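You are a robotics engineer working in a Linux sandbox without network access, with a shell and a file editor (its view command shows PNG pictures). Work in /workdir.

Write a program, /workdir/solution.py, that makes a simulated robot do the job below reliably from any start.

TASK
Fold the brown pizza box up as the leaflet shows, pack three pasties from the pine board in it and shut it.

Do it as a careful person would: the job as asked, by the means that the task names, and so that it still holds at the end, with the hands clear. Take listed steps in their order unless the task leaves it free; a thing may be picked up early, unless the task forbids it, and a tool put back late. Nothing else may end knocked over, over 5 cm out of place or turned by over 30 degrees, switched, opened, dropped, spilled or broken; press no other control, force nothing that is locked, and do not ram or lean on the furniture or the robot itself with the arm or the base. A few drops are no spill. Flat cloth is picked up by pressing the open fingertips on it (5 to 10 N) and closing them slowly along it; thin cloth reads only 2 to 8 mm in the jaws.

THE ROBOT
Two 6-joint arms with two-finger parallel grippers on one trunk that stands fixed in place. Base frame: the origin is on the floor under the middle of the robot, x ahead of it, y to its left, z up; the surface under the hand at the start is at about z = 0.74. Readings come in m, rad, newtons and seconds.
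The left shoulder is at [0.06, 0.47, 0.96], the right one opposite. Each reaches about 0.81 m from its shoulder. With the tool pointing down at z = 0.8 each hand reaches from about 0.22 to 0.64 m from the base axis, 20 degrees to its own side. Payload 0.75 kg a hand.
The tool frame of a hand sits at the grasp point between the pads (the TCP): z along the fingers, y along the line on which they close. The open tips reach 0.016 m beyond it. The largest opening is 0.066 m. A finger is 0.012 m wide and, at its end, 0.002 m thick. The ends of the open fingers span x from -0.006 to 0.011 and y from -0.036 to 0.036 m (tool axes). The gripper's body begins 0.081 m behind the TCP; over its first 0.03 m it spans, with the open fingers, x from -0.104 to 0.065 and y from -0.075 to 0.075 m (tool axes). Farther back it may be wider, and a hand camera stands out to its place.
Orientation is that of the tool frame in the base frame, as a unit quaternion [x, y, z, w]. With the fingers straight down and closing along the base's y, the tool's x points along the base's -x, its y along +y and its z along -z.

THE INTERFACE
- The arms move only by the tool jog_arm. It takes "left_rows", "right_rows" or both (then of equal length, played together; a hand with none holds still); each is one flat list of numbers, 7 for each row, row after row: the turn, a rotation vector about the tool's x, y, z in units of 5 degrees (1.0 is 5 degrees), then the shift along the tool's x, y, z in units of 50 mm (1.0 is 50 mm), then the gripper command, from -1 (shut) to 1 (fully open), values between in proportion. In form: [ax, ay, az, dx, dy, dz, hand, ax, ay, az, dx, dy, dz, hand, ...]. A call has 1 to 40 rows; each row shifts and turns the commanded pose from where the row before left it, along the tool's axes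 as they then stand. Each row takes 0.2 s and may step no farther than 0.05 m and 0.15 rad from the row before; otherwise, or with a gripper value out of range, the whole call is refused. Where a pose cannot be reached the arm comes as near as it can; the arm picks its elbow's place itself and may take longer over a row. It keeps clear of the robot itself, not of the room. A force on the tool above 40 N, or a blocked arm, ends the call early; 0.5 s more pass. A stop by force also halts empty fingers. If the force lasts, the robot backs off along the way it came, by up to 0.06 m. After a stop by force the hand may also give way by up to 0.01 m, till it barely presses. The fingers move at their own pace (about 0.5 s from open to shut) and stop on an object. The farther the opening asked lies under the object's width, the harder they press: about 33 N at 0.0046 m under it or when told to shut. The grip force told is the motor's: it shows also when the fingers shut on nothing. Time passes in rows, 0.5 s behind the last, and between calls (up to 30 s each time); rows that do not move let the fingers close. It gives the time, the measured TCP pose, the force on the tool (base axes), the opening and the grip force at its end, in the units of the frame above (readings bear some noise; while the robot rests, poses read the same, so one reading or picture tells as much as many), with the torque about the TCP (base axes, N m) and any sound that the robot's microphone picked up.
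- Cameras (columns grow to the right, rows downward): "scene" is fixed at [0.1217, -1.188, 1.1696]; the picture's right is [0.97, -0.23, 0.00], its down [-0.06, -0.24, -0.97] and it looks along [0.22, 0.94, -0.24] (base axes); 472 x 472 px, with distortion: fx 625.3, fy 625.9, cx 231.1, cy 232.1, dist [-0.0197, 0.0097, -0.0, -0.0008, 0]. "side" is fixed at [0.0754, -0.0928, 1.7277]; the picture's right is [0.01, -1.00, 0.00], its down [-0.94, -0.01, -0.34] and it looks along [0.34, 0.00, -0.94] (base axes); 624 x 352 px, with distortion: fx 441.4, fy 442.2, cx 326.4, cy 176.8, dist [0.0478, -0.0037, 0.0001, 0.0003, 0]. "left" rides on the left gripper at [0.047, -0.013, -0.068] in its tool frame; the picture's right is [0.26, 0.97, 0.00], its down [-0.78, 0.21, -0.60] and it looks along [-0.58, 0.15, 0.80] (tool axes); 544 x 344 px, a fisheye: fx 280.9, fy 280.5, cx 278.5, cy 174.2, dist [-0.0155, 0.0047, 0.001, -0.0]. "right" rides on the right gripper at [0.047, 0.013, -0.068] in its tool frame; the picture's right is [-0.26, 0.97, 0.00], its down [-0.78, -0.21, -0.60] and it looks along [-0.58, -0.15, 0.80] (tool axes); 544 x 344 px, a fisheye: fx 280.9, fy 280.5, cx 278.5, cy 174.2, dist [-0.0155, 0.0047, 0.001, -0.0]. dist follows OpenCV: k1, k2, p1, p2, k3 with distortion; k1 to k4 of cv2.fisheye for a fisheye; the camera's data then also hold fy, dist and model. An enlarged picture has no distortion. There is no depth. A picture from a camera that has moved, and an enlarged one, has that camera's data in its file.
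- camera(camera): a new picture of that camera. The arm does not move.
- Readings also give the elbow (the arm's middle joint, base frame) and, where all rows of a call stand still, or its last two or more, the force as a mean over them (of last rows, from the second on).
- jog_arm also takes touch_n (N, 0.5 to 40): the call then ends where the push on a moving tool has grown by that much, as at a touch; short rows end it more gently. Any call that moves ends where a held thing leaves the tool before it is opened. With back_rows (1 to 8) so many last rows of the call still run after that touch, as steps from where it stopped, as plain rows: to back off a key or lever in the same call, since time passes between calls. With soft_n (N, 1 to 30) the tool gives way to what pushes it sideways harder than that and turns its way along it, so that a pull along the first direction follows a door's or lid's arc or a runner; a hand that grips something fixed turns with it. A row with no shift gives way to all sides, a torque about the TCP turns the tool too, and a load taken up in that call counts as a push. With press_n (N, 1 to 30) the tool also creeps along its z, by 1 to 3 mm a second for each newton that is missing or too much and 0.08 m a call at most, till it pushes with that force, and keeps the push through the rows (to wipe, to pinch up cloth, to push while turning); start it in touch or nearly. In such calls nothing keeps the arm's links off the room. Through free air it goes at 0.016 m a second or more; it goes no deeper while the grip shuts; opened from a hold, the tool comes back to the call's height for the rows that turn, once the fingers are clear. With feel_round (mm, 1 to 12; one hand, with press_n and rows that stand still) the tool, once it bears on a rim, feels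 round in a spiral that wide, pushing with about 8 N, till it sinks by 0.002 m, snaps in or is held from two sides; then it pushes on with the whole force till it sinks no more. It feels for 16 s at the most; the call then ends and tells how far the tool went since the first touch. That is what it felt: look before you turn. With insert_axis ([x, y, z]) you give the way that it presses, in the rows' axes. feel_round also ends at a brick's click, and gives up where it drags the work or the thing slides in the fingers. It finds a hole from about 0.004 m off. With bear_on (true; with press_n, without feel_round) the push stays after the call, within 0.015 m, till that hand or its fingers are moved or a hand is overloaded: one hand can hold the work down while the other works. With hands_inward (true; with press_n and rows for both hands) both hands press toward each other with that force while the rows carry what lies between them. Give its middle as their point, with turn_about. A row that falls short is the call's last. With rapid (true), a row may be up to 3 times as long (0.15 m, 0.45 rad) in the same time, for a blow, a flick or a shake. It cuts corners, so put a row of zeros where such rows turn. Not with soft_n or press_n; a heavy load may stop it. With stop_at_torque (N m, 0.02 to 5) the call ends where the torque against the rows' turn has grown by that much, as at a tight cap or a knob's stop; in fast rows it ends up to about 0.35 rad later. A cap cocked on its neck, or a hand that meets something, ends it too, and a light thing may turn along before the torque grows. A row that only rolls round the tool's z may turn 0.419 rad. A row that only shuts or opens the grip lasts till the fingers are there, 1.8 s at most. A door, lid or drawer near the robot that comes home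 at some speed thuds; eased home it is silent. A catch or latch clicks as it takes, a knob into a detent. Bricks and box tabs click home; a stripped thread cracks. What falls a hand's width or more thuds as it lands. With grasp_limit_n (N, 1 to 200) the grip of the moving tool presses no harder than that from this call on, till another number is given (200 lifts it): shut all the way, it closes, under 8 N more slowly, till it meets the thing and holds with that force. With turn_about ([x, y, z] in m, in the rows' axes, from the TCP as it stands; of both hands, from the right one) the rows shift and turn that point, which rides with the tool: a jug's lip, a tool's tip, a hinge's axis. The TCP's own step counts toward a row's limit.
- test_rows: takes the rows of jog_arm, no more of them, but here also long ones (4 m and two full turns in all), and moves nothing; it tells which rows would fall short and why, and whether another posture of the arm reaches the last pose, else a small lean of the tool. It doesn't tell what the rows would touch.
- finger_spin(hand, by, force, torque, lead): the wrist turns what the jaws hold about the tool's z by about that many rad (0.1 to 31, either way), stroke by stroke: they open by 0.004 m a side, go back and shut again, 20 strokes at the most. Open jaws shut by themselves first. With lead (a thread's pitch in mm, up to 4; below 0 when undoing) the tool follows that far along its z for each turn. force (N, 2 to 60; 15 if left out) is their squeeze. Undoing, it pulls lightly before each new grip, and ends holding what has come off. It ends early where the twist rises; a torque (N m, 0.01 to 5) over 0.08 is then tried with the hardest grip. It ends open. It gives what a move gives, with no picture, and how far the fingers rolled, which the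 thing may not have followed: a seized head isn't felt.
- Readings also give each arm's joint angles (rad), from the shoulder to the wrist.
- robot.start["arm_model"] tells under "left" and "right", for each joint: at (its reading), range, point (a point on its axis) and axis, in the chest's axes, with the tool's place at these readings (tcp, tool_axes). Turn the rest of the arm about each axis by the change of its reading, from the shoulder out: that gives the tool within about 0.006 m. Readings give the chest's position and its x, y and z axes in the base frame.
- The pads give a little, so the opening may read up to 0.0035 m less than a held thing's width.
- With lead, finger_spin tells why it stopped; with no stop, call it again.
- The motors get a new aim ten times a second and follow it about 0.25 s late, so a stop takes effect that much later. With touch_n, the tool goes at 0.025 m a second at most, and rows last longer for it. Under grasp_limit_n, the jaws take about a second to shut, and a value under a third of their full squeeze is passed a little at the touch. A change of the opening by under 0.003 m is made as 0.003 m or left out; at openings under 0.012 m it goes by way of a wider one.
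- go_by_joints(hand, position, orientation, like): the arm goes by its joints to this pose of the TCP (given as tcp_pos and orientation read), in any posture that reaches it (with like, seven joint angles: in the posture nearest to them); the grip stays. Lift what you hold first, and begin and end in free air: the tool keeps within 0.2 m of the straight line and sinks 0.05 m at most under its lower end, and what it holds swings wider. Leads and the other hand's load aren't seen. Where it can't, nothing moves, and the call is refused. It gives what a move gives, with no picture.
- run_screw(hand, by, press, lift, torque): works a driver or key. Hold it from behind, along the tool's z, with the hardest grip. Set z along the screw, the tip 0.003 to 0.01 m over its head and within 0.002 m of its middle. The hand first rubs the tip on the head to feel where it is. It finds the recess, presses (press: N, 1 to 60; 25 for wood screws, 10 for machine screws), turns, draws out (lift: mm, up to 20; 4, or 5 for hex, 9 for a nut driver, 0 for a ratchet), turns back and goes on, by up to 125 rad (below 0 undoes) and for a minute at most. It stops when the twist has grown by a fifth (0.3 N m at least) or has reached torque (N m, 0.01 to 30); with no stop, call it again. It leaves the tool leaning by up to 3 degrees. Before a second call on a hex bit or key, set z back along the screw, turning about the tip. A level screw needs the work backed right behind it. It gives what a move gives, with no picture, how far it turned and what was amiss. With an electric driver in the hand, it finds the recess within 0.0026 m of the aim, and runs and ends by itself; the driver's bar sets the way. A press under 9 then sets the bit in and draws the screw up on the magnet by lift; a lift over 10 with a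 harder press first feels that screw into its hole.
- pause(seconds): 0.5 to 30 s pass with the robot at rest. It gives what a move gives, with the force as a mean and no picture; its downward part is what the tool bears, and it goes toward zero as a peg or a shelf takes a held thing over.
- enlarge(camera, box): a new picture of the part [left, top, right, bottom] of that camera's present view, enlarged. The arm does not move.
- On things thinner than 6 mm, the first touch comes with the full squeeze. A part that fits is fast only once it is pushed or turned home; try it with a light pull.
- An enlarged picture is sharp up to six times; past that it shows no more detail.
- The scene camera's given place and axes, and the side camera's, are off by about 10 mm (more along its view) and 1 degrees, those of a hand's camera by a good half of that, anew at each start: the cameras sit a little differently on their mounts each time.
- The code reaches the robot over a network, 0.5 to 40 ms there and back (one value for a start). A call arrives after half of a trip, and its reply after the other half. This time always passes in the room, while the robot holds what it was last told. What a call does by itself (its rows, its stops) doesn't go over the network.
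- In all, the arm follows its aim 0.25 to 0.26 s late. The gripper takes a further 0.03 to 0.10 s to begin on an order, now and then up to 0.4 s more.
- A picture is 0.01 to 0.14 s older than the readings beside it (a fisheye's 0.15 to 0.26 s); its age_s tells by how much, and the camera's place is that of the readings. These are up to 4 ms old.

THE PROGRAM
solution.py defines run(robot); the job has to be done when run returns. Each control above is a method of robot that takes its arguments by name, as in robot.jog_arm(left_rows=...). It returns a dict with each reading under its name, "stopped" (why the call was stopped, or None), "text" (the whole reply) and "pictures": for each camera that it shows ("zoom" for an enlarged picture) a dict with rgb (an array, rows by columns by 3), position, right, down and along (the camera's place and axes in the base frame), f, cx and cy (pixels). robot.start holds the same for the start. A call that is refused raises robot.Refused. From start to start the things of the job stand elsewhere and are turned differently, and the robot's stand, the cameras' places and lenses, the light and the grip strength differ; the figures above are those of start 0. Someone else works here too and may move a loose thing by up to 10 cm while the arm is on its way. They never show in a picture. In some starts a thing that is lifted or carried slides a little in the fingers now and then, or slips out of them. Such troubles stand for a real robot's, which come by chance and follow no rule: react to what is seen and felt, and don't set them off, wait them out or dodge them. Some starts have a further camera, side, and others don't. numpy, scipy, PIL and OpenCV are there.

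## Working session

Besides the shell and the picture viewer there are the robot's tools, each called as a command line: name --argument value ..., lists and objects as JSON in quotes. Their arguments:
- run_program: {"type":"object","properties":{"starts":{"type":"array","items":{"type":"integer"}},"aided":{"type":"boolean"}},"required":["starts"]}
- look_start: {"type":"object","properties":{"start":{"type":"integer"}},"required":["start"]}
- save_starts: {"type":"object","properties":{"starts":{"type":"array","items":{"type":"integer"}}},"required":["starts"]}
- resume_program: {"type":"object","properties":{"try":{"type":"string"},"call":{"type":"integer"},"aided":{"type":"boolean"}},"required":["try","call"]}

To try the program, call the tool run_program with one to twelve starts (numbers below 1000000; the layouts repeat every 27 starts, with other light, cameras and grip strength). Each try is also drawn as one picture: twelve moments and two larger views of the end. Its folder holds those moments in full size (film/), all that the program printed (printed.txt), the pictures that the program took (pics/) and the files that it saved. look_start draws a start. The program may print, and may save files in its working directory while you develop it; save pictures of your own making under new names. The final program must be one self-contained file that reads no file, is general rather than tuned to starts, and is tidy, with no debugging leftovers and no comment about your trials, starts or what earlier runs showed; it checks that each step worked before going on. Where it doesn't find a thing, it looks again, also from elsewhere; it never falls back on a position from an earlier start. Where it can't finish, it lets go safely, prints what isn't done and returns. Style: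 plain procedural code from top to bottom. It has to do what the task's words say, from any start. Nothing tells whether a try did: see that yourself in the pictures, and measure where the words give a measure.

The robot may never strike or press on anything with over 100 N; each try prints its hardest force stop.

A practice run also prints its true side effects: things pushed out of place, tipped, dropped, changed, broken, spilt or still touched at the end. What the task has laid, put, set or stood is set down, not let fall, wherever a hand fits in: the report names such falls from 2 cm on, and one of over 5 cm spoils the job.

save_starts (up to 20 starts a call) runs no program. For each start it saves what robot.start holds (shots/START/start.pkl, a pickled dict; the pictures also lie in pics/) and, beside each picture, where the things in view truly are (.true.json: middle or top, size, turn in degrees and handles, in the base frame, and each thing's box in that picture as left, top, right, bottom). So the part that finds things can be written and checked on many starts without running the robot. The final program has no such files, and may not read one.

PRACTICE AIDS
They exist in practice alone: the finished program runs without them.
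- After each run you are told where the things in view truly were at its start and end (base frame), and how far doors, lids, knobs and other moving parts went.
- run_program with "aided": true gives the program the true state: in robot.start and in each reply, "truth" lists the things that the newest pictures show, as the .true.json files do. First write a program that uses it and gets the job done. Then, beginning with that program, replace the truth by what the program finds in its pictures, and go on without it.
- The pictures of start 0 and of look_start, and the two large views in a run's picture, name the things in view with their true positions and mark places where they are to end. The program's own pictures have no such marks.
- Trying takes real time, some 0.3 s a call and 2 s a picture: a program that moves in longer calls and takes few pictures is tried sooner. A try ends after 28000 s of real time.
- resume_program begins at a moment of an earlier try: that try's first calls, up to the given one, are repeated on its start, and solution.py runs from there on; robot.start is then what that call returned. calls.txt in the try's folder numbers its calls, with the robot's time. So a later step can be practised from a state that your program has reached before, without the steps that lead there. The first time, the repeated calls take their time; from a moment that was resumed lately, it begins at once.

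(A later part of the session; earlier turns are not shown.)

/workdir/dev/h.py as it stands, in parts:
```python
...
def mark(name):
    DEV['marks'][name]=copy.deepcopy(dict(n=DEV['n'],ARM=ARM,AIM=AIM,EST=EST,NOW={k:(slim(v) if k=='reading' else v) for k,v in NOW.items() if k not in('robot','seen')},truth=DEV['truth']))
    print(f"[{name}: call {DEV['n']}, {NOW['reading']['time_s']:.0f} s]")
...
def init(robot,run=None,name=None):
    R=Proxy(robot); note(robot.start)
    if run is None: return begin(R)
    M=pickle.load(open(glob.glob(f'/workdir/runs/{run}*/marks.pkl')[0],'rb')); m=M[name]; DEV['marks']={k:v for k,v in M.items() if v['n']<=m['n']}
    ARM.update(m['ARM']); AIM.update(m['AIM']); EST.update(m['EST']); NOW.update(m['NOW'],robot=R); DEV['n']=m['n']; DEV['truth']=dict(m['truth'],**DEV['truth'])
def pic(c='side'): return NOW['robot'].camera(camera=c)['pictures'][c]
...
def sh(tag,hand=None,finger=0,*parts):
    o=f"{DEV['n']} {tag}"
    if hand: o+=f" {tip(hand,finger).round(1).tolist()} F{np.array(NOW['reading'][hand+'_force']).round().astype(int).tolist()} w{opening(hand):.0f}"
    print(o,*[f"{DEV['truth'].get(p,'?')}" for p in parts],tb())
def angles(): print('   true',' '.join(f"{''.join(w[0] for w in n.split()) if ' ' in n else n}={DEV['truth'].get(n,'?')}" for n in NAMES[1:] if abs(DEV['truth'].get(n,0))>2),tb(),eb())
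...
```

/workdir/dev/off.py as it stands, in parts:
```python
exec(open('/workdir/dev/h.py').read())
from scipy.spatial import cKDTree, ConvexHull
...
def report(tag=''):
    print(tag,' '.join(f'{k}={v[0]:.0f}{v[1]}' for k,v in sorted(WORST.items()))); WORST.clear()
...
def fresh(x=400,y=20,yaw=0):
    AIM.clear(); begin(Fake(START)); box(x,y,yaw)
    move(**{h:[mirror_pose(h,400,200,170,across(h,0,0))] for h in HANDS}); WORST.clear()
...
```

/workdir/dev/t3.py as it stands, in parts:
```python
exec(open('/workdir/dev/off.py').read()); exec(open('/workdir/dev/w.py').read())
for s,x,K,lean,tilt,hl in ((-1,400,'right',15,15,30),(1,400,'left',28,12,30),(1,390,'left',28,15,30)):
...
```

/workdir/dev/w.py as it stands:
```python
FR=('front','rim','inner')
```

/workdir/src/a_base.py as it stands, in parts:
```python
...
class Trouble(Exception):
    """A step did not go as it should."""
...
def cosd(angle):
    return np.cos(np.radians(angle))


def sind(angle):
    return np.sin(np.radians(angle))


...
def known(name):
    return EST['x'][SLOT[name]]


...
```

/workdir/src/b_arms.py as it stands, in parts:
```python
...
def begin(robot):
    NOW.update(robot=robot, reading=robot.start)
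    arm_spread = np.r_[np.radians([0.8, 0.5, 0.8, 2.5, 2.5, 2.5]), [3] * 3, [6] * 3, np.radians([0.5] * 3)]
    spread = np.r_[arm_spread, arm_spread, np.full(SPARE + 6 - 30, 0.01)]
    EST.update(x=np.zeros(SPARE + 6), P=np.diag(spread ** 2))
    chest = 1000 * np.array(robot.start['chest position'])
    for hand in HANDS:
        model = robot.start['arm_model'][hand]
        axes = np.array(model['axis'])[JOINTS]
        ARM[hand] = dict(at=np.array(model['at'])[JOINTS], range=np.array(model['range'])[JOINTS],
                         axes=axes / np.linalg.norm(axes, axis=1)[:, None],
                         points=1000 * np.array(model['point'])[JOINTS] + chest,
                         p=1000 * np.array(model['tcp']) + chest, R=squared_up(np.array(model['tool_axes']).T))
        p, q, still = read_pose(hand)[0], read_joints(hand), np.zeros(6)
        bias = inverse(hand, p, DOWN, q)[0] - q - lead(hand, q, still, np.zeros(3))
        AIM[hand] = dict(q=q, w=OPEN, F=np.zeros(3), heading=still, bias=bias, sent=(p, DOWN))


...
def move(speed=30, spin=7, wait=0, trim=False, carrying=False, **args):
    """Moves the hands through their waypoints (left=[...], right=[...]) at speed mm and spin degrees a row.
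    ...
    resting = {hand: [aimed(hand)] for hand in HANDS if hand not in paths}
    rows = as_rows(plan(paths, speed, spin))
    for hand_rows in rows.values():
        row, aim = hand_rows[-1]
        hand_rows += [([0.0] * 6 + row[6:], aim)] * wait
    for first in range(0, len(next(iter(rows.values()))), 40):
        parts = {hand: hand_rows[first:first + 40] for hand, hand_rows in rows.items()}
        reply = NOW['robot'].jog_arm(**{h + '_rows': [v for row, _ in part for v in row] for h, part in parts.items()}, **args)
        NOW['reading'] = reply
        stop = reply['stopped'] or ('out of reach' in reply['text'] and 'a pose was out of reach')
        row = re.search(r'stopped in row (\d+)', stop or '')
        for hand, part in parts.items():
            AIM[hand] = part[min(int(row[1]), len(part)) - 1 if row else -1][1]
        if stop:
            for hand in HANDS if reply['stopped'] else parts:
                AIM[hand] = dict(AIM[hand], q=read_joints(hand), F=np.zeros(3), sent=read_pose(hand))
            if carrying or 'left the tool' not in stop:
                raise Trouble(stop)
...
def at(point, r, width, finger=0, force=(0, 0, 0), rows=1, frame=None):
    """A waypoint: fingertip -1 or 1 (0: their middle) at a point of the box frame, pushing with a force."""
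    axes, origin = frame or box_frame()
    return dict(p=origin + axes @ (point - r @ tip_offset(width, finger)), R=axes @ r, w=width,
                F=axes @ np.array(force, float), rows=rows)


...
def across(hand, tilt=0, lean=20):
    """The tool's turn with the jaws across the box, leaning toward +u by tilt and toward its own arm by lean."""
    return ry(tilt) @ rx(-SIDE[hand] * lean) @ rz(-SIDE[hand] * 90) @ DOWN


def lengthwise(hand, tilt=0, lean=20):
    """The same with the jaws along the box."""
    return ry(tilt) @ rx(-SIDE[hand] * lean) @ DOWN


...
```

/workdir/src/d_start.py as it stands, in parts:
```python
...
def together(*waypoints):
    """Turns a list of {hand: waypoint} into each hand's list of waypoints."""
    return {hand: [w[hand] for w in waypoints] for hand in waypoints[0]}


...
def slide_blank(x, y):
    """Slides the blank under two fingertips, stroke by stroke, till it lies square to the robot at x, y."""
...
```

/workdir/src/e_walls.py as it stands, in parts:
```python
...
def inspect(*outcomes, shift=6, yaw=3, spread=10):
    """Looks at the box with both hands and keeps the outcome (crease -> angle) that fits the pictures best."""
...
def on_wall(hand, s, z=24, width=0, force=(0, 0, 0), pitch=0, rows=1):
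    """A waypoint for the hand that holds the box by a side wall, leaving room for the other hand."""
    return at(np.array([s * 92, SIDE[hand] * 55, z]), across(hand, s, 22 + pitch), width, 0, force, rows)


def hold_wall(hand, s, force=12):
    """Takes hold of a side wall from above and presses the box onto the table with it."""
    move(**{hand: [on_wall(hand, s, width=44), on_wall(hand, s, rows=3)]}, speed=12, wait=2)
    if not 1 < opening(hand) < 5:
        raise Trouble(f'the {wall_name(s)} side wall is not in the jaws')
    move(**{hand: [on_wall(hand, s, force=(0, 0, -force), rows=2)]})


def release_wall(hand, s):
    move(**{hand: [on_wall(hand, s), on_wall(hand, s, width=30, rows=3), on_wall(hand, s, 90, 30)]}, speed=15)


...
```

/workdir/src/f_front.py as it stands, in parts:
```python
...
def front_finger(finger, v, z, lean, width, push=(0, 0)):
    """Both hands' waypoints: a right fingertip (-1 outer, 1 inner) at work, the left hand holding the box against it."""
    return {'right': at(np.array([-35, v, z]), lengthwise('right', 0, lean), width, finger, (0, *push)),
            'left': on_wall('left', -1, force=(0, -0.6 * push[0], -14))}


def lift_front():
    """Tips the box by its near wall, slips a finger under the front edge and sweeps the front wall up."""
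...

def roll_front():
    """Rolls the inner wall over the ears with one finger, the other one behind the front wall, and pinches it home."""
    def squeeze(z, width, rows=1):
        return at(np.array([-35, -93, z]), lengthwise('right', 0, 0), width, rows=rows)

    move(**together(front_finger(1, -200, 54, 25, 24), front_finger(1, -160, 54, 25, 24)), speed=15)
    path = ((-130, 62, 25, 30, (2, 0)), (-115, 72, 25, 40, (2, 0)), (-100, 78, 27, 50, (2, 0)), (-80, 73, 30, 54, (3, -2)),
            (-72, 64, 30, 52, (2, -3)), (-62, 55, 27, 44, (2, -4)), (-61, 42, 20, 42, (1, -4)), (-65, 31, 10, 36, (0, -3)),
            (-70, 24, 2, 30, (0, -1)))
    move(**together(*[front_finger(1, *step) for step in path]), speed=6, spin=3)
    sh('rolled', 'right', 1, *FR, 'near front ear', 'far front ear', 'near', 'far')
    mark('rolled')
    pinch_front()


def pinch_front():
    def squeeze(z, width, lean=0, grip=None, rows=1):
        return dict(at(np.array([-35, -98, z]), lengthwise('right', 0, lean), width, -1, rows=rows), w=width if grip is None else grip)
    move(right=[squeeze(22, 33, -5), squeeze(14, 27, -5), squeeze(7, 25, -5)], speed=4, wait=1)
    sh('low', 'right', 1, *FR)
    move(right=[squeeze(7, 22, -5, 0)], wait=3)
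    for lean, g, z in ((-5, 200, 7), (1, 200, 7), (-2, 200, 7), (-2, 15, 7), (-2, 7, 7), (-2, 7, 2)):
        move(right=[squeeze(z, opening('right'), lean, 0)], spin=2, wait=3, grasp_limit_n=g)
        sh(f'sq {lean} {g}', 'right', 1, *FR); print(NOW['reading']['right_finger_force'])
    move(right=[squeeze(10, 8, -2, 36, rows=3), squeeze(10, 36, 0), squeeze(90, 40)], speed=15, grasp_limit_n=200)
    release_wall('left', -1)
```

resume_program --try "048_start3" --call 178 --aided true

```text
start 3: the program ran to its end; ended at 347 s after 12 calls; force stops 0; side effects: none; picture: runs/049_start3/film.png
truly, at the start (base frame, m): brown pizza box middle [0.464, -0.033, 0.741], turned -12.0 degrees; pasty middle [0.442, -0.323, 0.764], turned -92.0 degrees; brown pizza box inside top [0.465, -0.031, 0.743], turned -12.0 degrees; pasty middle [0.362, -0.326, 0.764], turned -81.0 degrees; pasty middle [0.522, -0.319, 0.764], turned -84.0 degrees; brown pizza box left side middle [0.351, -0.008, 0.741], turned to 0.0 degrees (shut 90.0, open 0.0); brown pizza box left back ear middle [0.377, 0.11, 0.741], turned to 0.0 degrees (shut 90.0, open 0.0); pine board middle [0.442, -0.323, 0.746], turned -87.0 degrees; brown pizza box back wall middle [0.49, 0.085, 0.741], turned to -0.0 degrees (shut 90.0, open 0.0); brown pizza box left front ear middle [0.325, -0.127, 0.741], turned to -0.0 degrees (shut 90.0, open 0.0); brown pizza box inner wall middle [0.427, -0.204, 0.741], turned to 0.0 degrees (shut 90.0, open 0.0); brown pizza box left lid wing middle [0.412, 0.224, 0.741], turned to 0.0 degrees (shut 90.0, open 0.0); brown pizza box wall top middle [0.432, -0.177, 0.741], turned to -0.0 degrees (shut 90.0, open 0.0); brown pizza box front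 wall middle [0.438, -0.151, 0.741], turned to -0.0 degrees (shut 90.0, open 0.0); brown pizza box lid middle [0.515, 0.198, 0.741], turned to 0.0 degrees (shut 90.0, open 0.0); brown pizza box right side middle [0.577, -0.057, 0.741], turned to 0.0 degrees (shut 90.0, open 0.0)
truly, at the end (base frame, m): brown pizza box middle [0.399, 0.025, 0.741], turned 1.0 degrees; pasty middle [0.442, -0.323, 0.764], turned -92.0 degrees; brown pizza box inside top [0.399, 0.027, 0.743], turned 1.0 degrees; pasty middle [0.362, -0.326, 0.764], turned -81.0 degrees; pasty middle [0.522, -0.319, 0.764], turned -84.0 degrees; brown pizza box wall top middle [0.401, -0.068, 0.79], turned to 90.2 degrees (shut 90.0, open 0.0); brown pizza box left front ear middle [0.338, -0.069, 0.766], turned to 89.6 degrees (shut 90.0, open 0.0); brown pizza box front wall middle [0.401, -0.071, 0.766], turned to 89.4 degrees (shut 90.0, open 0.0); brown pizza box left back ear middle [0.331, 0.12, 0.766], turned to 83.7 degrees (shut 90.0, open 0.0); brown pizza box inner wall middle [0.401, -0.064, 0.766], turned to 89.0 degrees (shut 90.0, open 0.0); brown pizza box back wall middle [0.396, 0.146, 0.742], turned to 0.1 degrees (shut 90.0, open 0.0); brown pizza box lid middle [0.393, 0.262, 0.742], turned to -0.1 degrees (shut 90.0, open 0.0); brown pizza box right back ear middle [0.461, 0.121, 0.765], turned to 87.8 degrees (shut 90.0, open 0.0); brown pizza box left lid wing middle [0.287, 0.262, 0.742], turned to 0.5 degrees (shut 90.0, open 0.0); brown pizza box left side middle [0.307, 0.023, 0.766], turned to 89.2 degrees (shut 90.0, open 0.0); brown pizza box right lid wing middle [0.499, 0.268, 0.742], turned to 0.3 degrees (shut 90.0, open 0.0)
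truly, parts that move: brown pizza box left side turns from 90 (shut) to 0 (open) degrees: 0 at the start, 0 to 90 on the way, 89.2 at the end; brown pizza box left back ear turns from 90 (shut) to 0 (open) degrees: 0 at the start, 0 to 83.8 on the way, 83.7 at the end; brown pizza box back wall turns from 90 (shut) to 0 (open) degrees: -0 at the start, -0 to 0.4 on the way, 0.1 at the end; brown pizza box left front ear turns from 90 (shut) to 0 (open) degrees: -0 at the start, -0 to 90 on the way, 89.6 at the end; brown pizza box inner wall turns from 90 (shut) to 0 (open) degrees: 0 at the start, 0 to 110.5 on the way, 89 at the end; brown pizza box left lid wing turns from 90 (shut) to 0 (open) degrees: 0 at the start, 0 to 0.5 on the way, 0.5 at the end; brown pizza box wall top turns from 90 (shut) to 0 (open) degrees: -0 at the start, -0 to 98 on the way, 90.2 at the end; brown pizza box front wall turns from 90 (shut) to 0 (open) degrees: -0 at the start, -0 to 90.5 on the way, 89.4 at the end
180 touch [1.4, -89.2, 52.0] F[-1, 0, 3] w0 89.5 80.5 98.6 box 399,25,1
  !! 181 heard: click, click
181 5 [0.8, -89.3, 49.6] F[2, 2, 11] w0 90.1 80.6 98.5 box 399,25,1
182 10 [0.7, -89.2, 49.2] F[1, 0, 15] w0 90.0 84.2 94.9 box 399,25,1
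183 15 [1.0, -89.1, 48.4] F[2, 3, 20] w0 89.9 88.2 90.9 box 399,25,1
184 20 [1.0, -89.2, 48.1] F[1, 3, 27] w0 89.9 89.8 89.3 box 399,25,1
185 25 [1.0, -89.1, 48.1] F[-2, -2, 29] w0 89.8 90.1 89.0 box 399,25,1
{'stopped': None, 'time_s': 344.0}
   true front=89.4 rim=90.2 inner=89.0 near=89.2 nfe=89.6 nbe=83.7 far=90.5 ffe=90.6 fbe=87.8 box 399,25,1 est 402.0,19.9,0.8
[front2: call 189, 347 s]
   true front=89.4 rim=90.2 inner=89.0 near=89.2 nfe=89.6 nbe=83.7 far=90.5 ffe=90.6 fbe=87.8 box 399,25,1 est 402.0,19.9,0.8
```

```bash
cd /workdir; python3 - <<'E'
s=open('src/f_front.py').read()
i=s.index("def roll_front")
s=s[:i]+'''def roll_front():
    """Rolls the inner wall over the ears with one finger, the other one behind the front wall, and pinches it home.

    The tabs have to ride over the bottom, so the pinching hand rolls to drag the inner wall up, then down again.
    """
    def pinch(z, width, lean, grip=None, rows=1):
        waypoint = at(np.array([-35, -98, z]), lengthwise('right', 0, lean), width, -1, rows=rows)
        return dict(waypoint, w=width if grip is None else grip)

    move(**together(front_finger(1, -200, 54, 25, 24), front_finger(1, -160, 54, 25, 24)), speed=15)
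    path = ((-130, 62, 25, 30, (2, 0)), (-115, 72, 25, 40, (2, 0)), (-100, 78, 27, 50, (2, 0)), (-80, 73, 30, 54, (3, -2)),
            (-72, 64, 30, 52, (2, -3)), (-62, 55, 27, 44, (2, -4)), (-61, 42, 20, 42, (1, -4)), (-65, 31, 10, 36, (0, -3)),
            (-70, 24, 2, 30, (0, -1)))
    move(**together(*[front_finger(1, *step) for step in path]), speed=6, spin=3)
    sh('rolled', 'right', 1, *FR, 'near front ear', 'far front ear', 'near', 'far')
    move(right=[pinch(22, 33, -5), pinch(14, 27, -5), pinch(7, 25, -5)], speed=4, wait=1)
    move(right=[pinch(7, 22, -5, 0)], wait=6)
    for lean in (1, 5, 9):
        sh('pinch', 'right', 1, *FR)
        if opening('right') < 11:
            break
        move(right=[pinch(7, opening('right'), lean, 0)], spin=2, wait=3)
    move(right=[pinch(7, 9, -2, 0)], spin=2, wait=2)
    move(right=[pinch(1, 9, -3, 0)], speed=3, wait=10)
    sh('down', 'right', 1, *FR)
    move(right=[pinch(10, 9, -2, 0), dict(pinch(10, 9, -2), w=36, rows=3), dict(pinch(90, 9, 0), w=36)], speed=15)


def press_rim():
    """Presses on top of the front wall, which clicks the tabs into their slots."""
    def finger(z, force=0, rows=1):
        return at(np.array([0, -90, z]), across('right', 0, 0), 0, 0, (0, 0, -force), rows)

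    move(right=[finger(90), finger(62)], wait=1, trim=True)
    move(right=[finger(52), finger(51, 18, 5)], speed=5, wait=2)
    move(right=[finger(52), finger(90)])


def fold_front():
    locked, sprung = dict(front=90, rim=90, inner=90), dict(front=52, rim=56, inner=50)
    for _ in range(4):
        slide_blank(400, 20)
        if known('front') < 25:
            lift_front()
        else:
            move(left=[on_wall('left', -1, z, 44) for z in (90, 65)], right=[front_finger(1, -200, 90, 25, 24)['right']], wait=1, trim=True)
            hold_wall('left', -1)
        roll_front()
        release_wall('left', -1)
        inspect(locked, sprung, dict(front=48, rim=2, inner=2), dict(front=0, rim=0, inner=0), spread=4)
        angles()
        if known('front') > 80:
            clicks = NOW['clicks']
            press_rim()
            inspect(locked, sprung, spread=1)
            if known('front') > 80 and NOW['clicks'] > 0:
                return
    raise Trouble('the front wall does not lock')


'''
s=s.replace("            clicks = NOW['clicks']\n","")
open('src/f_front.py','w').write(s)
s=open('src/b_arms.py').read()
s=s.replace("        NOW['reading'] = reply\n","        NOW.update(reading=reply, clicks=NOW['clicks'] + sum(line.count('click') for line in reply['text'].split('\\n') if 'heard' in line))\n")
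s=s.replace("NOW.update(robot=robot, reading=robot.start)","NOW.update(robot=robot, reading=robot.start, clicks=0)")
open('src/b_arms.py','w').write(s)
s=open('dev/h.py').read()
s=s.replace("NOW.update(m['NOW'],robot=R)","NOW.update(clicks=0); NOW.update(m['NOW'],robot=R)")
open('dev/h.py','w').write(s)
E
cat > src/g_lid.py <<'E'
# ---------------------------------------------------------------- the lid, its wings and its flap

def raise_lid():
    """Tips the box by its near wall, slips a finger under the flap and leads the lid up till the back wall stands."""
    def hook(v, z, lean=35):
        return at(np.array([0, v, z]), lengthwise('left', 0, lean), OPEN, 1)

    def behind(angle):
        return hook(96.5 + 222 * cosd(angle), 222 * sind(angle), min(35, 90 - angle))

    move(right=[on_wall('right', -1, z, 44) for z in (90, 65)], left=[hook(388, z) for z in (110, 60)], wait=1, trim=True)
    hold_wall('right', -1, 0)
    move(right=[on_wall('right', -1, 36, pitch=8)], left=[hook(388, 5)], speed=8, spin=2, wait=1)
    sh('tip', 'left', 1, *LD); pic('scene')
    move(left=[hook(350, 5)], speed=8)
    move(right=[on_wall('right', -1), on_wall('right', -1, force=(0, 0, -14), rows=2)], speed=4, spin=2)
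    sh('down', 'left', 1, *LD)
    for a in (10, 30, 50, 70, 85, 97):
        move(left=[behind(a)], speed=15); sh(a, 'left', 1, *LD, 'near back ear', 'far back ear')
    move(left=[behind(97)], wait=40); sh(a, 'left', 1, *LD, 'near back ear', 'far back ear')
    move(left=[behind(angle) for angle in (85, 70, 55, 45)], speed=15); sh(a, 'left', 1, *LD)
    move(left=[hook(330, 235)], speed=15); sh(a, 'left', 1, *LD)
    release_wall('right', -1)


E
echo "LD=('back','lid','flap')" >> dev/w.py
cat > /tmp/a.py <<'E'
exec(open('dev/off.py').read()); exec(open('dev/w.py').read())
def opening(h): return max(2,AIM[h]['w'])
fresh(400,20); raise_lid(); report('lid')
E
python3 /tmp/a.py
cat > solution.py <<'E'
exec(open('/workdir/dev/h.py').read()); exec(open('/workdir/dev/w.py').read())
@guarded
def run(robot):
    init(robot,'049','front2')
    raise_lid(); mark('lid'); angles(); pic('scene'); NOW['robot'].pause(seconds=20); pic('scene'); angles(); pic('left')
E
```

```text
lid hands=67 l limit=20j4 l q5=45 r limit=36j1 r q5=24 stand=82r table=37lcarr+1
```

```bash
cd /workdir; ls; ls src dev; cat solution.py; wc -l src/*.py
```

```text
dev
leaf.png
m_scene0.png
m_scene1.png
m_scene2.png
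m_side0.png
m_side1.png
m_side2.png
pics
runs
shots
solution.py
src
start0
summ.py
t.png
tops0.png
tops1.png
dev:
__pycache__
cal1.py
cal12.pkl
cal2.py
cal8.pkl
cam.py
f1.py
f2.py
geo.py
h.py
kin.py
lg.py
mont.py
mosaic.py
off.py
reach.py
sysid.py
sysid2.py
sysid3.py
t1.py
t2.py
t3.py
t4.py
tops.py
true_poses.npy
v.py
vis.py
w.py
x.py

src:
a_base.py
b_arms.py
c_sight.py
d_start.py
e_walls.py
f_front.py
g_lid.py
exec(open('/workdir/dev/h.py').read()); exec(open('/workdir/dev/w.py').read())
@guarded
def run(robot):
    init(robot,'049','front2')
    raise_lid(); mark('lid'); angles(); pic('scene'); NOW['robot'].pause(seconds=20); pic('scene'); angles(); pic('left')
  167 src/a_base.py
  196 src/b_arms.py
  246 src/c_sight.py
   60 src/d_start.py
  163 src/e_walls.py
   83 src/f_front.py
   25 src/g_lid.py
  940 total
```

```bash
cd /workdir; cat src/a_base.py src/b_arms.py
```

```text
"""Folds the pizza box as the leaflet shows, packs three pasties in it and shuts it.

Lengths are in mm and angles in degrees unless a name says otherwise. The box frame has its origin on the table
under the middle of the box's bottom, u across the box (away from the robot), v toward the lid and z up.
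"""
import re

import cv2
import numpy as np
from scipy import ndimage
from scipy.spatial.transform import Rotation

HANDS = ('left', 'right')
SIDE = {'left': 1, 'right': -1}
TABLE = 740.0
OPEN = 66.0
DOWN = np.diag([-1.0, 1.0, -1.0])

NOW = {}      # the robot and its latest readings
ARM = {}      # each arm's model
AIM = {}      # what each hand was last told
EST = {}      # estimate of the arms' errors and of the box, with its covariance


class Trouble(Exception):
    """A step did not go as it should."""


def turn(axis, angle):
    x, y, z = axis
    k = np.array([[0, -z, y], [z, 0, -x], [-y, x, 0]], float)
    a = np.radians(angle)
    return np.eye(3) + np.sin(a) * k + (1 - np.cos(a)) * k @ k


def rx(angle):
    return turn((1, 0, 0), angle)


def ry(angle):
    return turn((0, 1, 0), angle)


def rz(angle):
    return turn((0, 0, 1), angle)


def to_rotvec(matrix):
    return Rotation.from_matrix(matrix).as_rotvec()


def from_rotvec(vector):
    return Rotation.from_rotvec(vector).as_matrix()


def squared_up(matrix):
    u, _, vt = np.linalg.svd(np.array(matrix, float))
    return u @ vt


def cosd(angle):
    return np.cos(np.radians(angle))


def sind(angle):
    return np.sin(np.radians(angle))


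# ---------------------------------------------------------------- the blank

def mirrored(points):
    return [(-u, v) for u, v in points]


def symmetric(points):
    return points + mirrored(points)[::-1]


def blank():
    """Panels of the flat blank: name -> (parent, point on the crease, axis of the crease, outline)."""
    panels = {
        'bottom': (None, None, None, symmetric([(91.5, -96.5), (91.5, 96.5)])),
        'front': ('bottom', (0, -96.5), (-1, 0), symmetric([(92, -144.5), (92, -96.5)])),
        'rim': ('front', (0, -144.5), (-1, 0), symmetric([(87.5, -151.4), (87.5, -144.5)])),
        'inner': ('rim', (0, -151.4), (-1, 0), symmetric(
            [(33, -196.5), (35, -199.5), (66, -199.5), (68, -196.5), (85.5, -196.5), (87.5, -151.4)])),
        'back': ('bottom', (0, 96.5), (1, 0), symmetric([(90, 96.5), (90, 144.8)])),
        'lid': ('back', (0, 144.8), (1, 0), symmetric([(87, 144.8), (87, 328)])),
        'flap': ('lid', (0, 328), (1, 0), symmetric([(81, 328), (71, 368)])),
    }
    wall = [(91.5, -93.2), (139.5, -93.2), (139.5, 93.2), (91.5, 93.2)]
    front_ear = [(94.5, -93.2), (94.5, -153.5), (128, -153.5), (138, -133.5), (138, -93.2)]
    back_ear = [(94.5, 93.2), (94.5, 149), (128, 149), (138, 129), (138, 93.2)]
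    wing = [(87, 152.5), (95, 154), (102, 158.5), (110, 165.5), (117, 175), (123, 185), (127.5, 196),
            (127.5, 305), (87, 320)]
    for s, name, side in ((-1, 'near', mirrored), (1, 'far', list)):
        panels[name] = ('bottom', (s * 91.5, 0), (0, -s), side(wall))
        panels[name + ' front ear'] = (name, (0, -93.2), (-1, 0), side(front_ear))
        panels[name + ' back ear'] = (name, (0, 93.2), (1, 0), side(back_ear))
        panels[name + ' wing'] = ('lid', (s * 87, 0), (0, -s), side(wing))
    return panels


def along_outlines(step, offset):
    """Points on all panels' outlines, with their directions and their panels' numbers."""
    points, directions, owners = [], [], []
    for i, panel in enumerate(PANELS.values()):
        corners = np.array(panel[3], float)
        for a, b in zip(corners, np.roll(corners, -1, 0)):
            length = np.linalg.norm(b - a)
            n = max(1, round(length / step))
            for t in (np.arange(n) + offset) / n:
                points.append([*(a + t * (b - a)), 0])
                directions.append([*((b - a) / length), 0])
                owners.append(i)
    return np.array(points), np.array(directions), np.array(owners)


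PANELS = blank()
NAMES = list(PANELS)
CARD = 3.0
EDGE_POINTS, EDGE_DIRECTIONS, EDGE_OWNERS = along_outlines(5, 0.5)
RING_POINTS, _, RING_OWNERS = along_outlines(8, 0)

# Where things stand in the estimate: for each arm its joints' offsets (rad), its foot's shift and its camera's
# shift and turn (rad); the box's place and yaw; the creases' angles; what is left over in a single picture.
SLOT = {'left': 0, 'right': 15, 'x': 30, 'y': 31, 'yaw': 32, **{n: 32 + i for i, n in enumerate(NAMES) if i}}
SPARE = 32 + len(NAMES)


def known(name):
    return EST['x'][SLOT[name]]


def expect(name, value=None, spread=0.0):
    """Says what one of the box's figures should now be, and how unsure that is."""
    i = SLOT[name]
    if value is None:
        EST['P'][i, i] += spread ** 2
    else:
        EST['x'][i] = value
        EST['P'][i, :] = EST['P'][:, i] = 0
        EST['P'][i, i] = spread ** 2 + 1e-4


def box_frame(x=None):
    x = EST['x'] if x is None else x
    return rz(x[SLOT['yaw']]), np.array([x[SLOT['x']], x[SLOT['y']], TABLE])


def panel_frames(x):
    """For each panel the turn and shift that take the flat blank's points to the base frame."""
    frames = {'bottom': box_frame(x)}
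    for name in NAMES[1:]:
        parent, point, axis, _ = PANELS[name]
        fold, pivot = turn((*axis, 0), x[SLOT[name]]), np.array([*point, CARD / 2])
        r, t = frames[parent]
        frames[name] = (r @ fold, r @ (pivot - fold @ pivot) + t)
    return frames


def placed(frames, points, owners):
    r = np.array([f[0] for f in frames.values()])[owners]
    t = np.array([f[1] for f in frames.values()])[owners]
    return np.einsum('nij,nj->ni', r, points) + t


# ---------------------------------------------------------------- the arms

JOINTS = [0, 1, 3, 4, 5, 6]
STIFFNESS = np.array([50, 265, 227, 20, 50, 10.0])       # N m / rad


def forward(hand, q):
    """The tool's place and turn at these joint angles, the Jacobian and the joints' places."""
    arm = ARM[hand]
    r, t, axes, points = np.eye(3), np.zeros(3), [], []
    for axis, point, angle in zip(arm['axes'], arm['points'], q - arm['at']):
        axes.append(r @ axis)
        points.append(r @ point + t)
        step = turn(axis, np.degrees(angle))
        r, t = r @ step, t + r @ (point - step @ point)
    p, axes, points = r @ arm['p'] + t, np.array(axes), np.array(points)
    return p, r @ arm['R'], np.vstack([np.cross(axes, p - points).T, axes.T]), points


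def inverse(hand, p, r, q):
    """Joint angles near q for this pose, and whether they reach it."""
    scale = np.repeat([1e-3, 1], 3)
    for _ in range(60):
        p0, r0, jacobian, _ = forward(hand, q)
        error = np.r_[p - p0, to_rotvec(r @ r0.T)] * scale
        if np.abs(error).max() < 1e-6:
            break
        j = jacobian * scale[:, None]
        step = np.linalg.solve(j.T @ j + 1e-6 * np.eye(6), j.T @ error)
        q = q + step * min(1, 0.3 / np.abs(step).max())
    low, high = ARM[hand]['range'].T
    return q, np.abs(error).max() < 1e-4 and (q > low).all() and (q < high).all()


def read_pose(hand):
    reading = NOW['reading']
    return 1000 * np.array(reading[hand + '_tcp_pos']), Rotation.from_quat(reading[hand + '_orientation']).as_matrix()


def read_joints(hand):
    return inverse(hand, *read_pose(hand), np.array(NOW['reading'][hand + '_joint angles'])[JOINTS])[0]


def opening(hand):
    return 1000 * NOW['reading'][hand + '_width']


def true_pose(hand, q, x=None):
    """Where the tool is when the motors read q."""
    errors = (EST['x'] if x is None else x)[SLOT[hand]:]
    p, r, jacobian, _ = forward(hand, q + errors[:6])
    return p + errors[6:9], r, jacobian


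def joints_for(hand, p, r, near):
    """What the motors must read for the tool to be at this pose, and whether they can."""
    errors = EST['x'][SLOT[hand]:]
    q, reached = inverse(hand, p - errors[6:9], r, near + errors[:6])
    return q - errors[:6], reached


def lead(hand, q, heading, force):
    """How far the soft joints' command has to lead against friction, weight and the force to be exerted."""
    _, _, jacobian, points = forward(hand, q)
    arm = np.hypot(*(points[4] - points[1])[:2]) / 1000 - 0.45
    forearm = np.hypot(*(points[4] - points[2])[:2]) / 1000 - 0.25
    friction = np.array([1.8, 13 + 26 * arm, 6.5 + 10 * forearm, 2.5, 2.5, 2.5])
    weight = np.array([0, -19 - 50 * arm, -7 - 40 * forearm, 0, 0, 0])
    return (heading * friction + weight + jacobian[:3].T @ force / STIFFNESS) / 1000


def begin(robot):
    NOW.update(robot=robot, reading=robot.start, clicks=0)
    arm_spread = np.r_[np.radians([0.8, 0.5, 0.8, 2.5, 2.5, 2.5]), [3] * 3, [6] * 3, np.radians([0.5] * 3)]
    spread = np.r_[arm_spread, arm_spread, np.full(SPARE + 6 - 30, 0.01)]
    EST.update(x=np.zeros(SPARE + 6), P=np.diag(spread ** 2))
    chest = 1000 * np.array(robot.start['chest position'])
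    for hand in HANDS:
        model = robot.start['arm_model'][hand]
        axes = np.array(model['axis'])[JOINTS]
        ARM[hand] = dict(at=np.array(model['at'])[JOINTS], range=np.array(model['range'])[JOINTS],
                         axes=axes / np.linalg.norm(axes, axis=1)[:, None],
                         points=1000 * np.array(model['point'])[JOINTS] + chest,
                         p=1000 * np.array(model['tcp']) + chest, R=squared_up(np.array(model['tool_axes']).T))
        p, q, still = read_pose(hand)[0], read_joints(hand), np.zeros(6)
        bias = inverse(hand, p, DOWN, q)[0] - q - lead(hand, q, still, np.zeros(3))
        AIM[hand] = dict(q=q, w=OPEN, F=np.zeros(3), heading=still, bias=bias, sent=(p, DOWN))


def aimed(hand):
    """The waypoint that a hand was last sent to."""
    p, r, _ = true_pose(hand, AIM[hand]['q'])
    return dict(p=p, R=r, w=AIM[hand]['w'], F=AIM[hand]['F'])


def plan(paths, speed, spin):
    """Each hand's aims, row by row, through its waypoints; the hands pass their waypoints together."""
    aims = {hand: [AIM[hand]] for hand in paths}
    start = {hand: aimed(hand) for hand in paths}
    for i in range(max(map(len, paths.values()))):
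        end = {hand: {**start[hand], 'rows': 1, **path[min(i, len(path) - 1)]} for hand, path in paths.items()}
        swing = {hand: to_rotvec(start[hand]['R'].T @ end[hand]['R']) for hand in paths}
        n = int(np.ceil(max(max(np.linalg.norm(end[h]['p'] - start[h]['p']) / speed, end[h]['rows'],
                                np.degrees(np.linalg.norm(swing[h])) / spin) for h in paths) - 1e-6))
        for t in np.arange(1, n + 1) / n:
            for hand in paths:
                a, b, last = start[hand], end[hand], aims[hand][-1]
                p, w, force = [a[k] + t * (np.asarray(b[k]) - a[k]) for k in 'pwF']
                q, reached = joints_for(hand, p, a['R'] @ from_rotvec(t * swing[hand]), last['q'])
                if not reached:
                    raise Trouble(f'the {hand} hand cannot reach {np.round(p)}')
                heading = np.clip(last['heading'] + (q - last['q']) / 0.001, -1, 1)
                sent = forward(hand, q + lead(hand, q, heading, force) + last['bias'])[:2]
                aims[hand].append(dict(last, q=q, w=w, F=force, heading=heading, sent=sent, leg=i))
        start = end
    return aims


def as_rows(aims):
    """Rows for jog_arm, each with the aim that it leaves; too long a step is split."""
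    rows = {hand: [] for hand in aims}
    for i in range(1, len(next(iter(aims.values())))):
        steps = {h: (a[i]['sent'][0] - a[i - 1]['sent'][0], to_rotvec(a[i - 1]['sent'][1].T @ a[i]['sent'][1]))
                 for h, a in aims.items()}
        n = int(max(max(np.linalg.norm(shift) / 49, np.linalg.norm(swing) / 0.148) for shift, swing in steps.values())) + 1
        for hand, (shift, swing) in steps.items():
            (p, r), aim = aims[hand][i - 1]['sent'], aims[hand][i]
            for _ in range(n):
                row = [*np.degrees(swing / n) / 5, *r.T @ shift / n / 50, np.clip(2 * aim['w'] / OPEN - 1, -1, 1)]
                p, r = p + shift / n, r @ from_rotvec(swing / n)
                rows[hand].append(([float(v) for v in row], dict(aim, sent=(p, r))))
    return rows


def move(speed=30, spin=7, wait=0, trim=False, carrying=False, **args):
    """Moves the hands through their waypoints (left=[...], right=[...]) at speed mm and spin degrees a row.

    wait adds rows at rest; trim, for free air only, learns what is left of the arms' lag. Card that slides from
    between the fingers stops the robot; unless something is being carried, the move then goes on.
    """
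    paths = {hand: args.pop(hand) for hand in HANDS if hand in args}
    resting = {hand: [aimed(hand)] for hand in HANDS if hand not in paths}
    rows = as_rows(plan(paths, speed, spin))
    for hand_rows in rows.values():
        row, aim = hand_rows[-1]
        hand_rows += [([0.0] * 6 + row[6:], aim)] * wait
    for first in range(0, len(next(iter(rows.values()))), 40):
        parts = {hand: hand_rows[first:first + 40] for hand, hand_rows in rows.items()}
        reply = NOW['robot'].jog_arm(**{h + '_rows': [v for row, _ in part for v in row] for h, part in parts.items()}, **args)
        NOW.update(reading=reply, clicks=NOW['clicks'] + sum(line.count('click') for line in reply['text'].split('\n') if 'heard' in line))
        stop = reply['stopped'] or ('out of reach' in reply['text'] and 'a pose was out of reach')
        row = re.search(r'stopped in row (\d+)', stop or '')
        for hand, part in parts.items():
            AIM[hand] = part[min(int(row[1]), len(part)) - 1 if row else -1][1]
        if stop:
            for hand in HANDS if reply['stopped'] else parts:
                AIM[hand] = dict(AIM[hand], q=read_joints(hand), F=np.zeros(3), sent=read_pose(hand))
            if carrying or 'left the tool' not in stop:
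                raise Trouble(stop)
            rest = {hand: path[min(AIM[hand]['leg'], len(path) - 1):] for hand, path in paths.items()}
            return move(speed, spin, wait, trim, **rest, **resting, **args)
    for hand in paths if trim else ():
        AIM[hand] = dict(AIM[hand], bias=AIM[hand]['bias'] + AIM[hand]['q'] - read_joints(hand))


def tip_offset(width, finger):
    return np.array([2.5, finger * width / 2, 16])


def at(point, r, width, finger=0, force=(0, 0, 0), rows=1, frame=None):
    """A waypoint: fingertip -1 or 1 (0: their middle) at a point of the box frame, pushing with a force."""
    axes, origin = frame or box_frame()
    return dict(p=origin + axes @ (point - r @ tip_offset(width, finger)), R=axes @ r, w=width,
                F=axes @ np.array(force, float), rows=rows)


def tip(hand, finger=0):
    """Where a fingertip is, in the box frame."""
    p, r, _ = true_pose(hand, read_joints(hand))
    axes, origin = box_frame()
    return axes.T @ (p + r @ tip_offset(opening(hand), finger) - origin)


def across(hand, tilt=0, lean=20):
    """The tool's turn with the jaws across the box, leaning toward +u by tilt and toward its own arm by lean."""
    return ry(tilt) @ rx(-SIDE[hand] * lean) @ rz(-SIDE[hand] * 90) @ DOWN


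def lengthwise(hand, tilt=0, lean=20):
    """The same with the jaws along the box."""
    return ry(tilt) @ rx(-SIDE[hand] * lean) @ DOWN


ROOM = (np.eye(3), np.array([0, 0, TABLE]))
```

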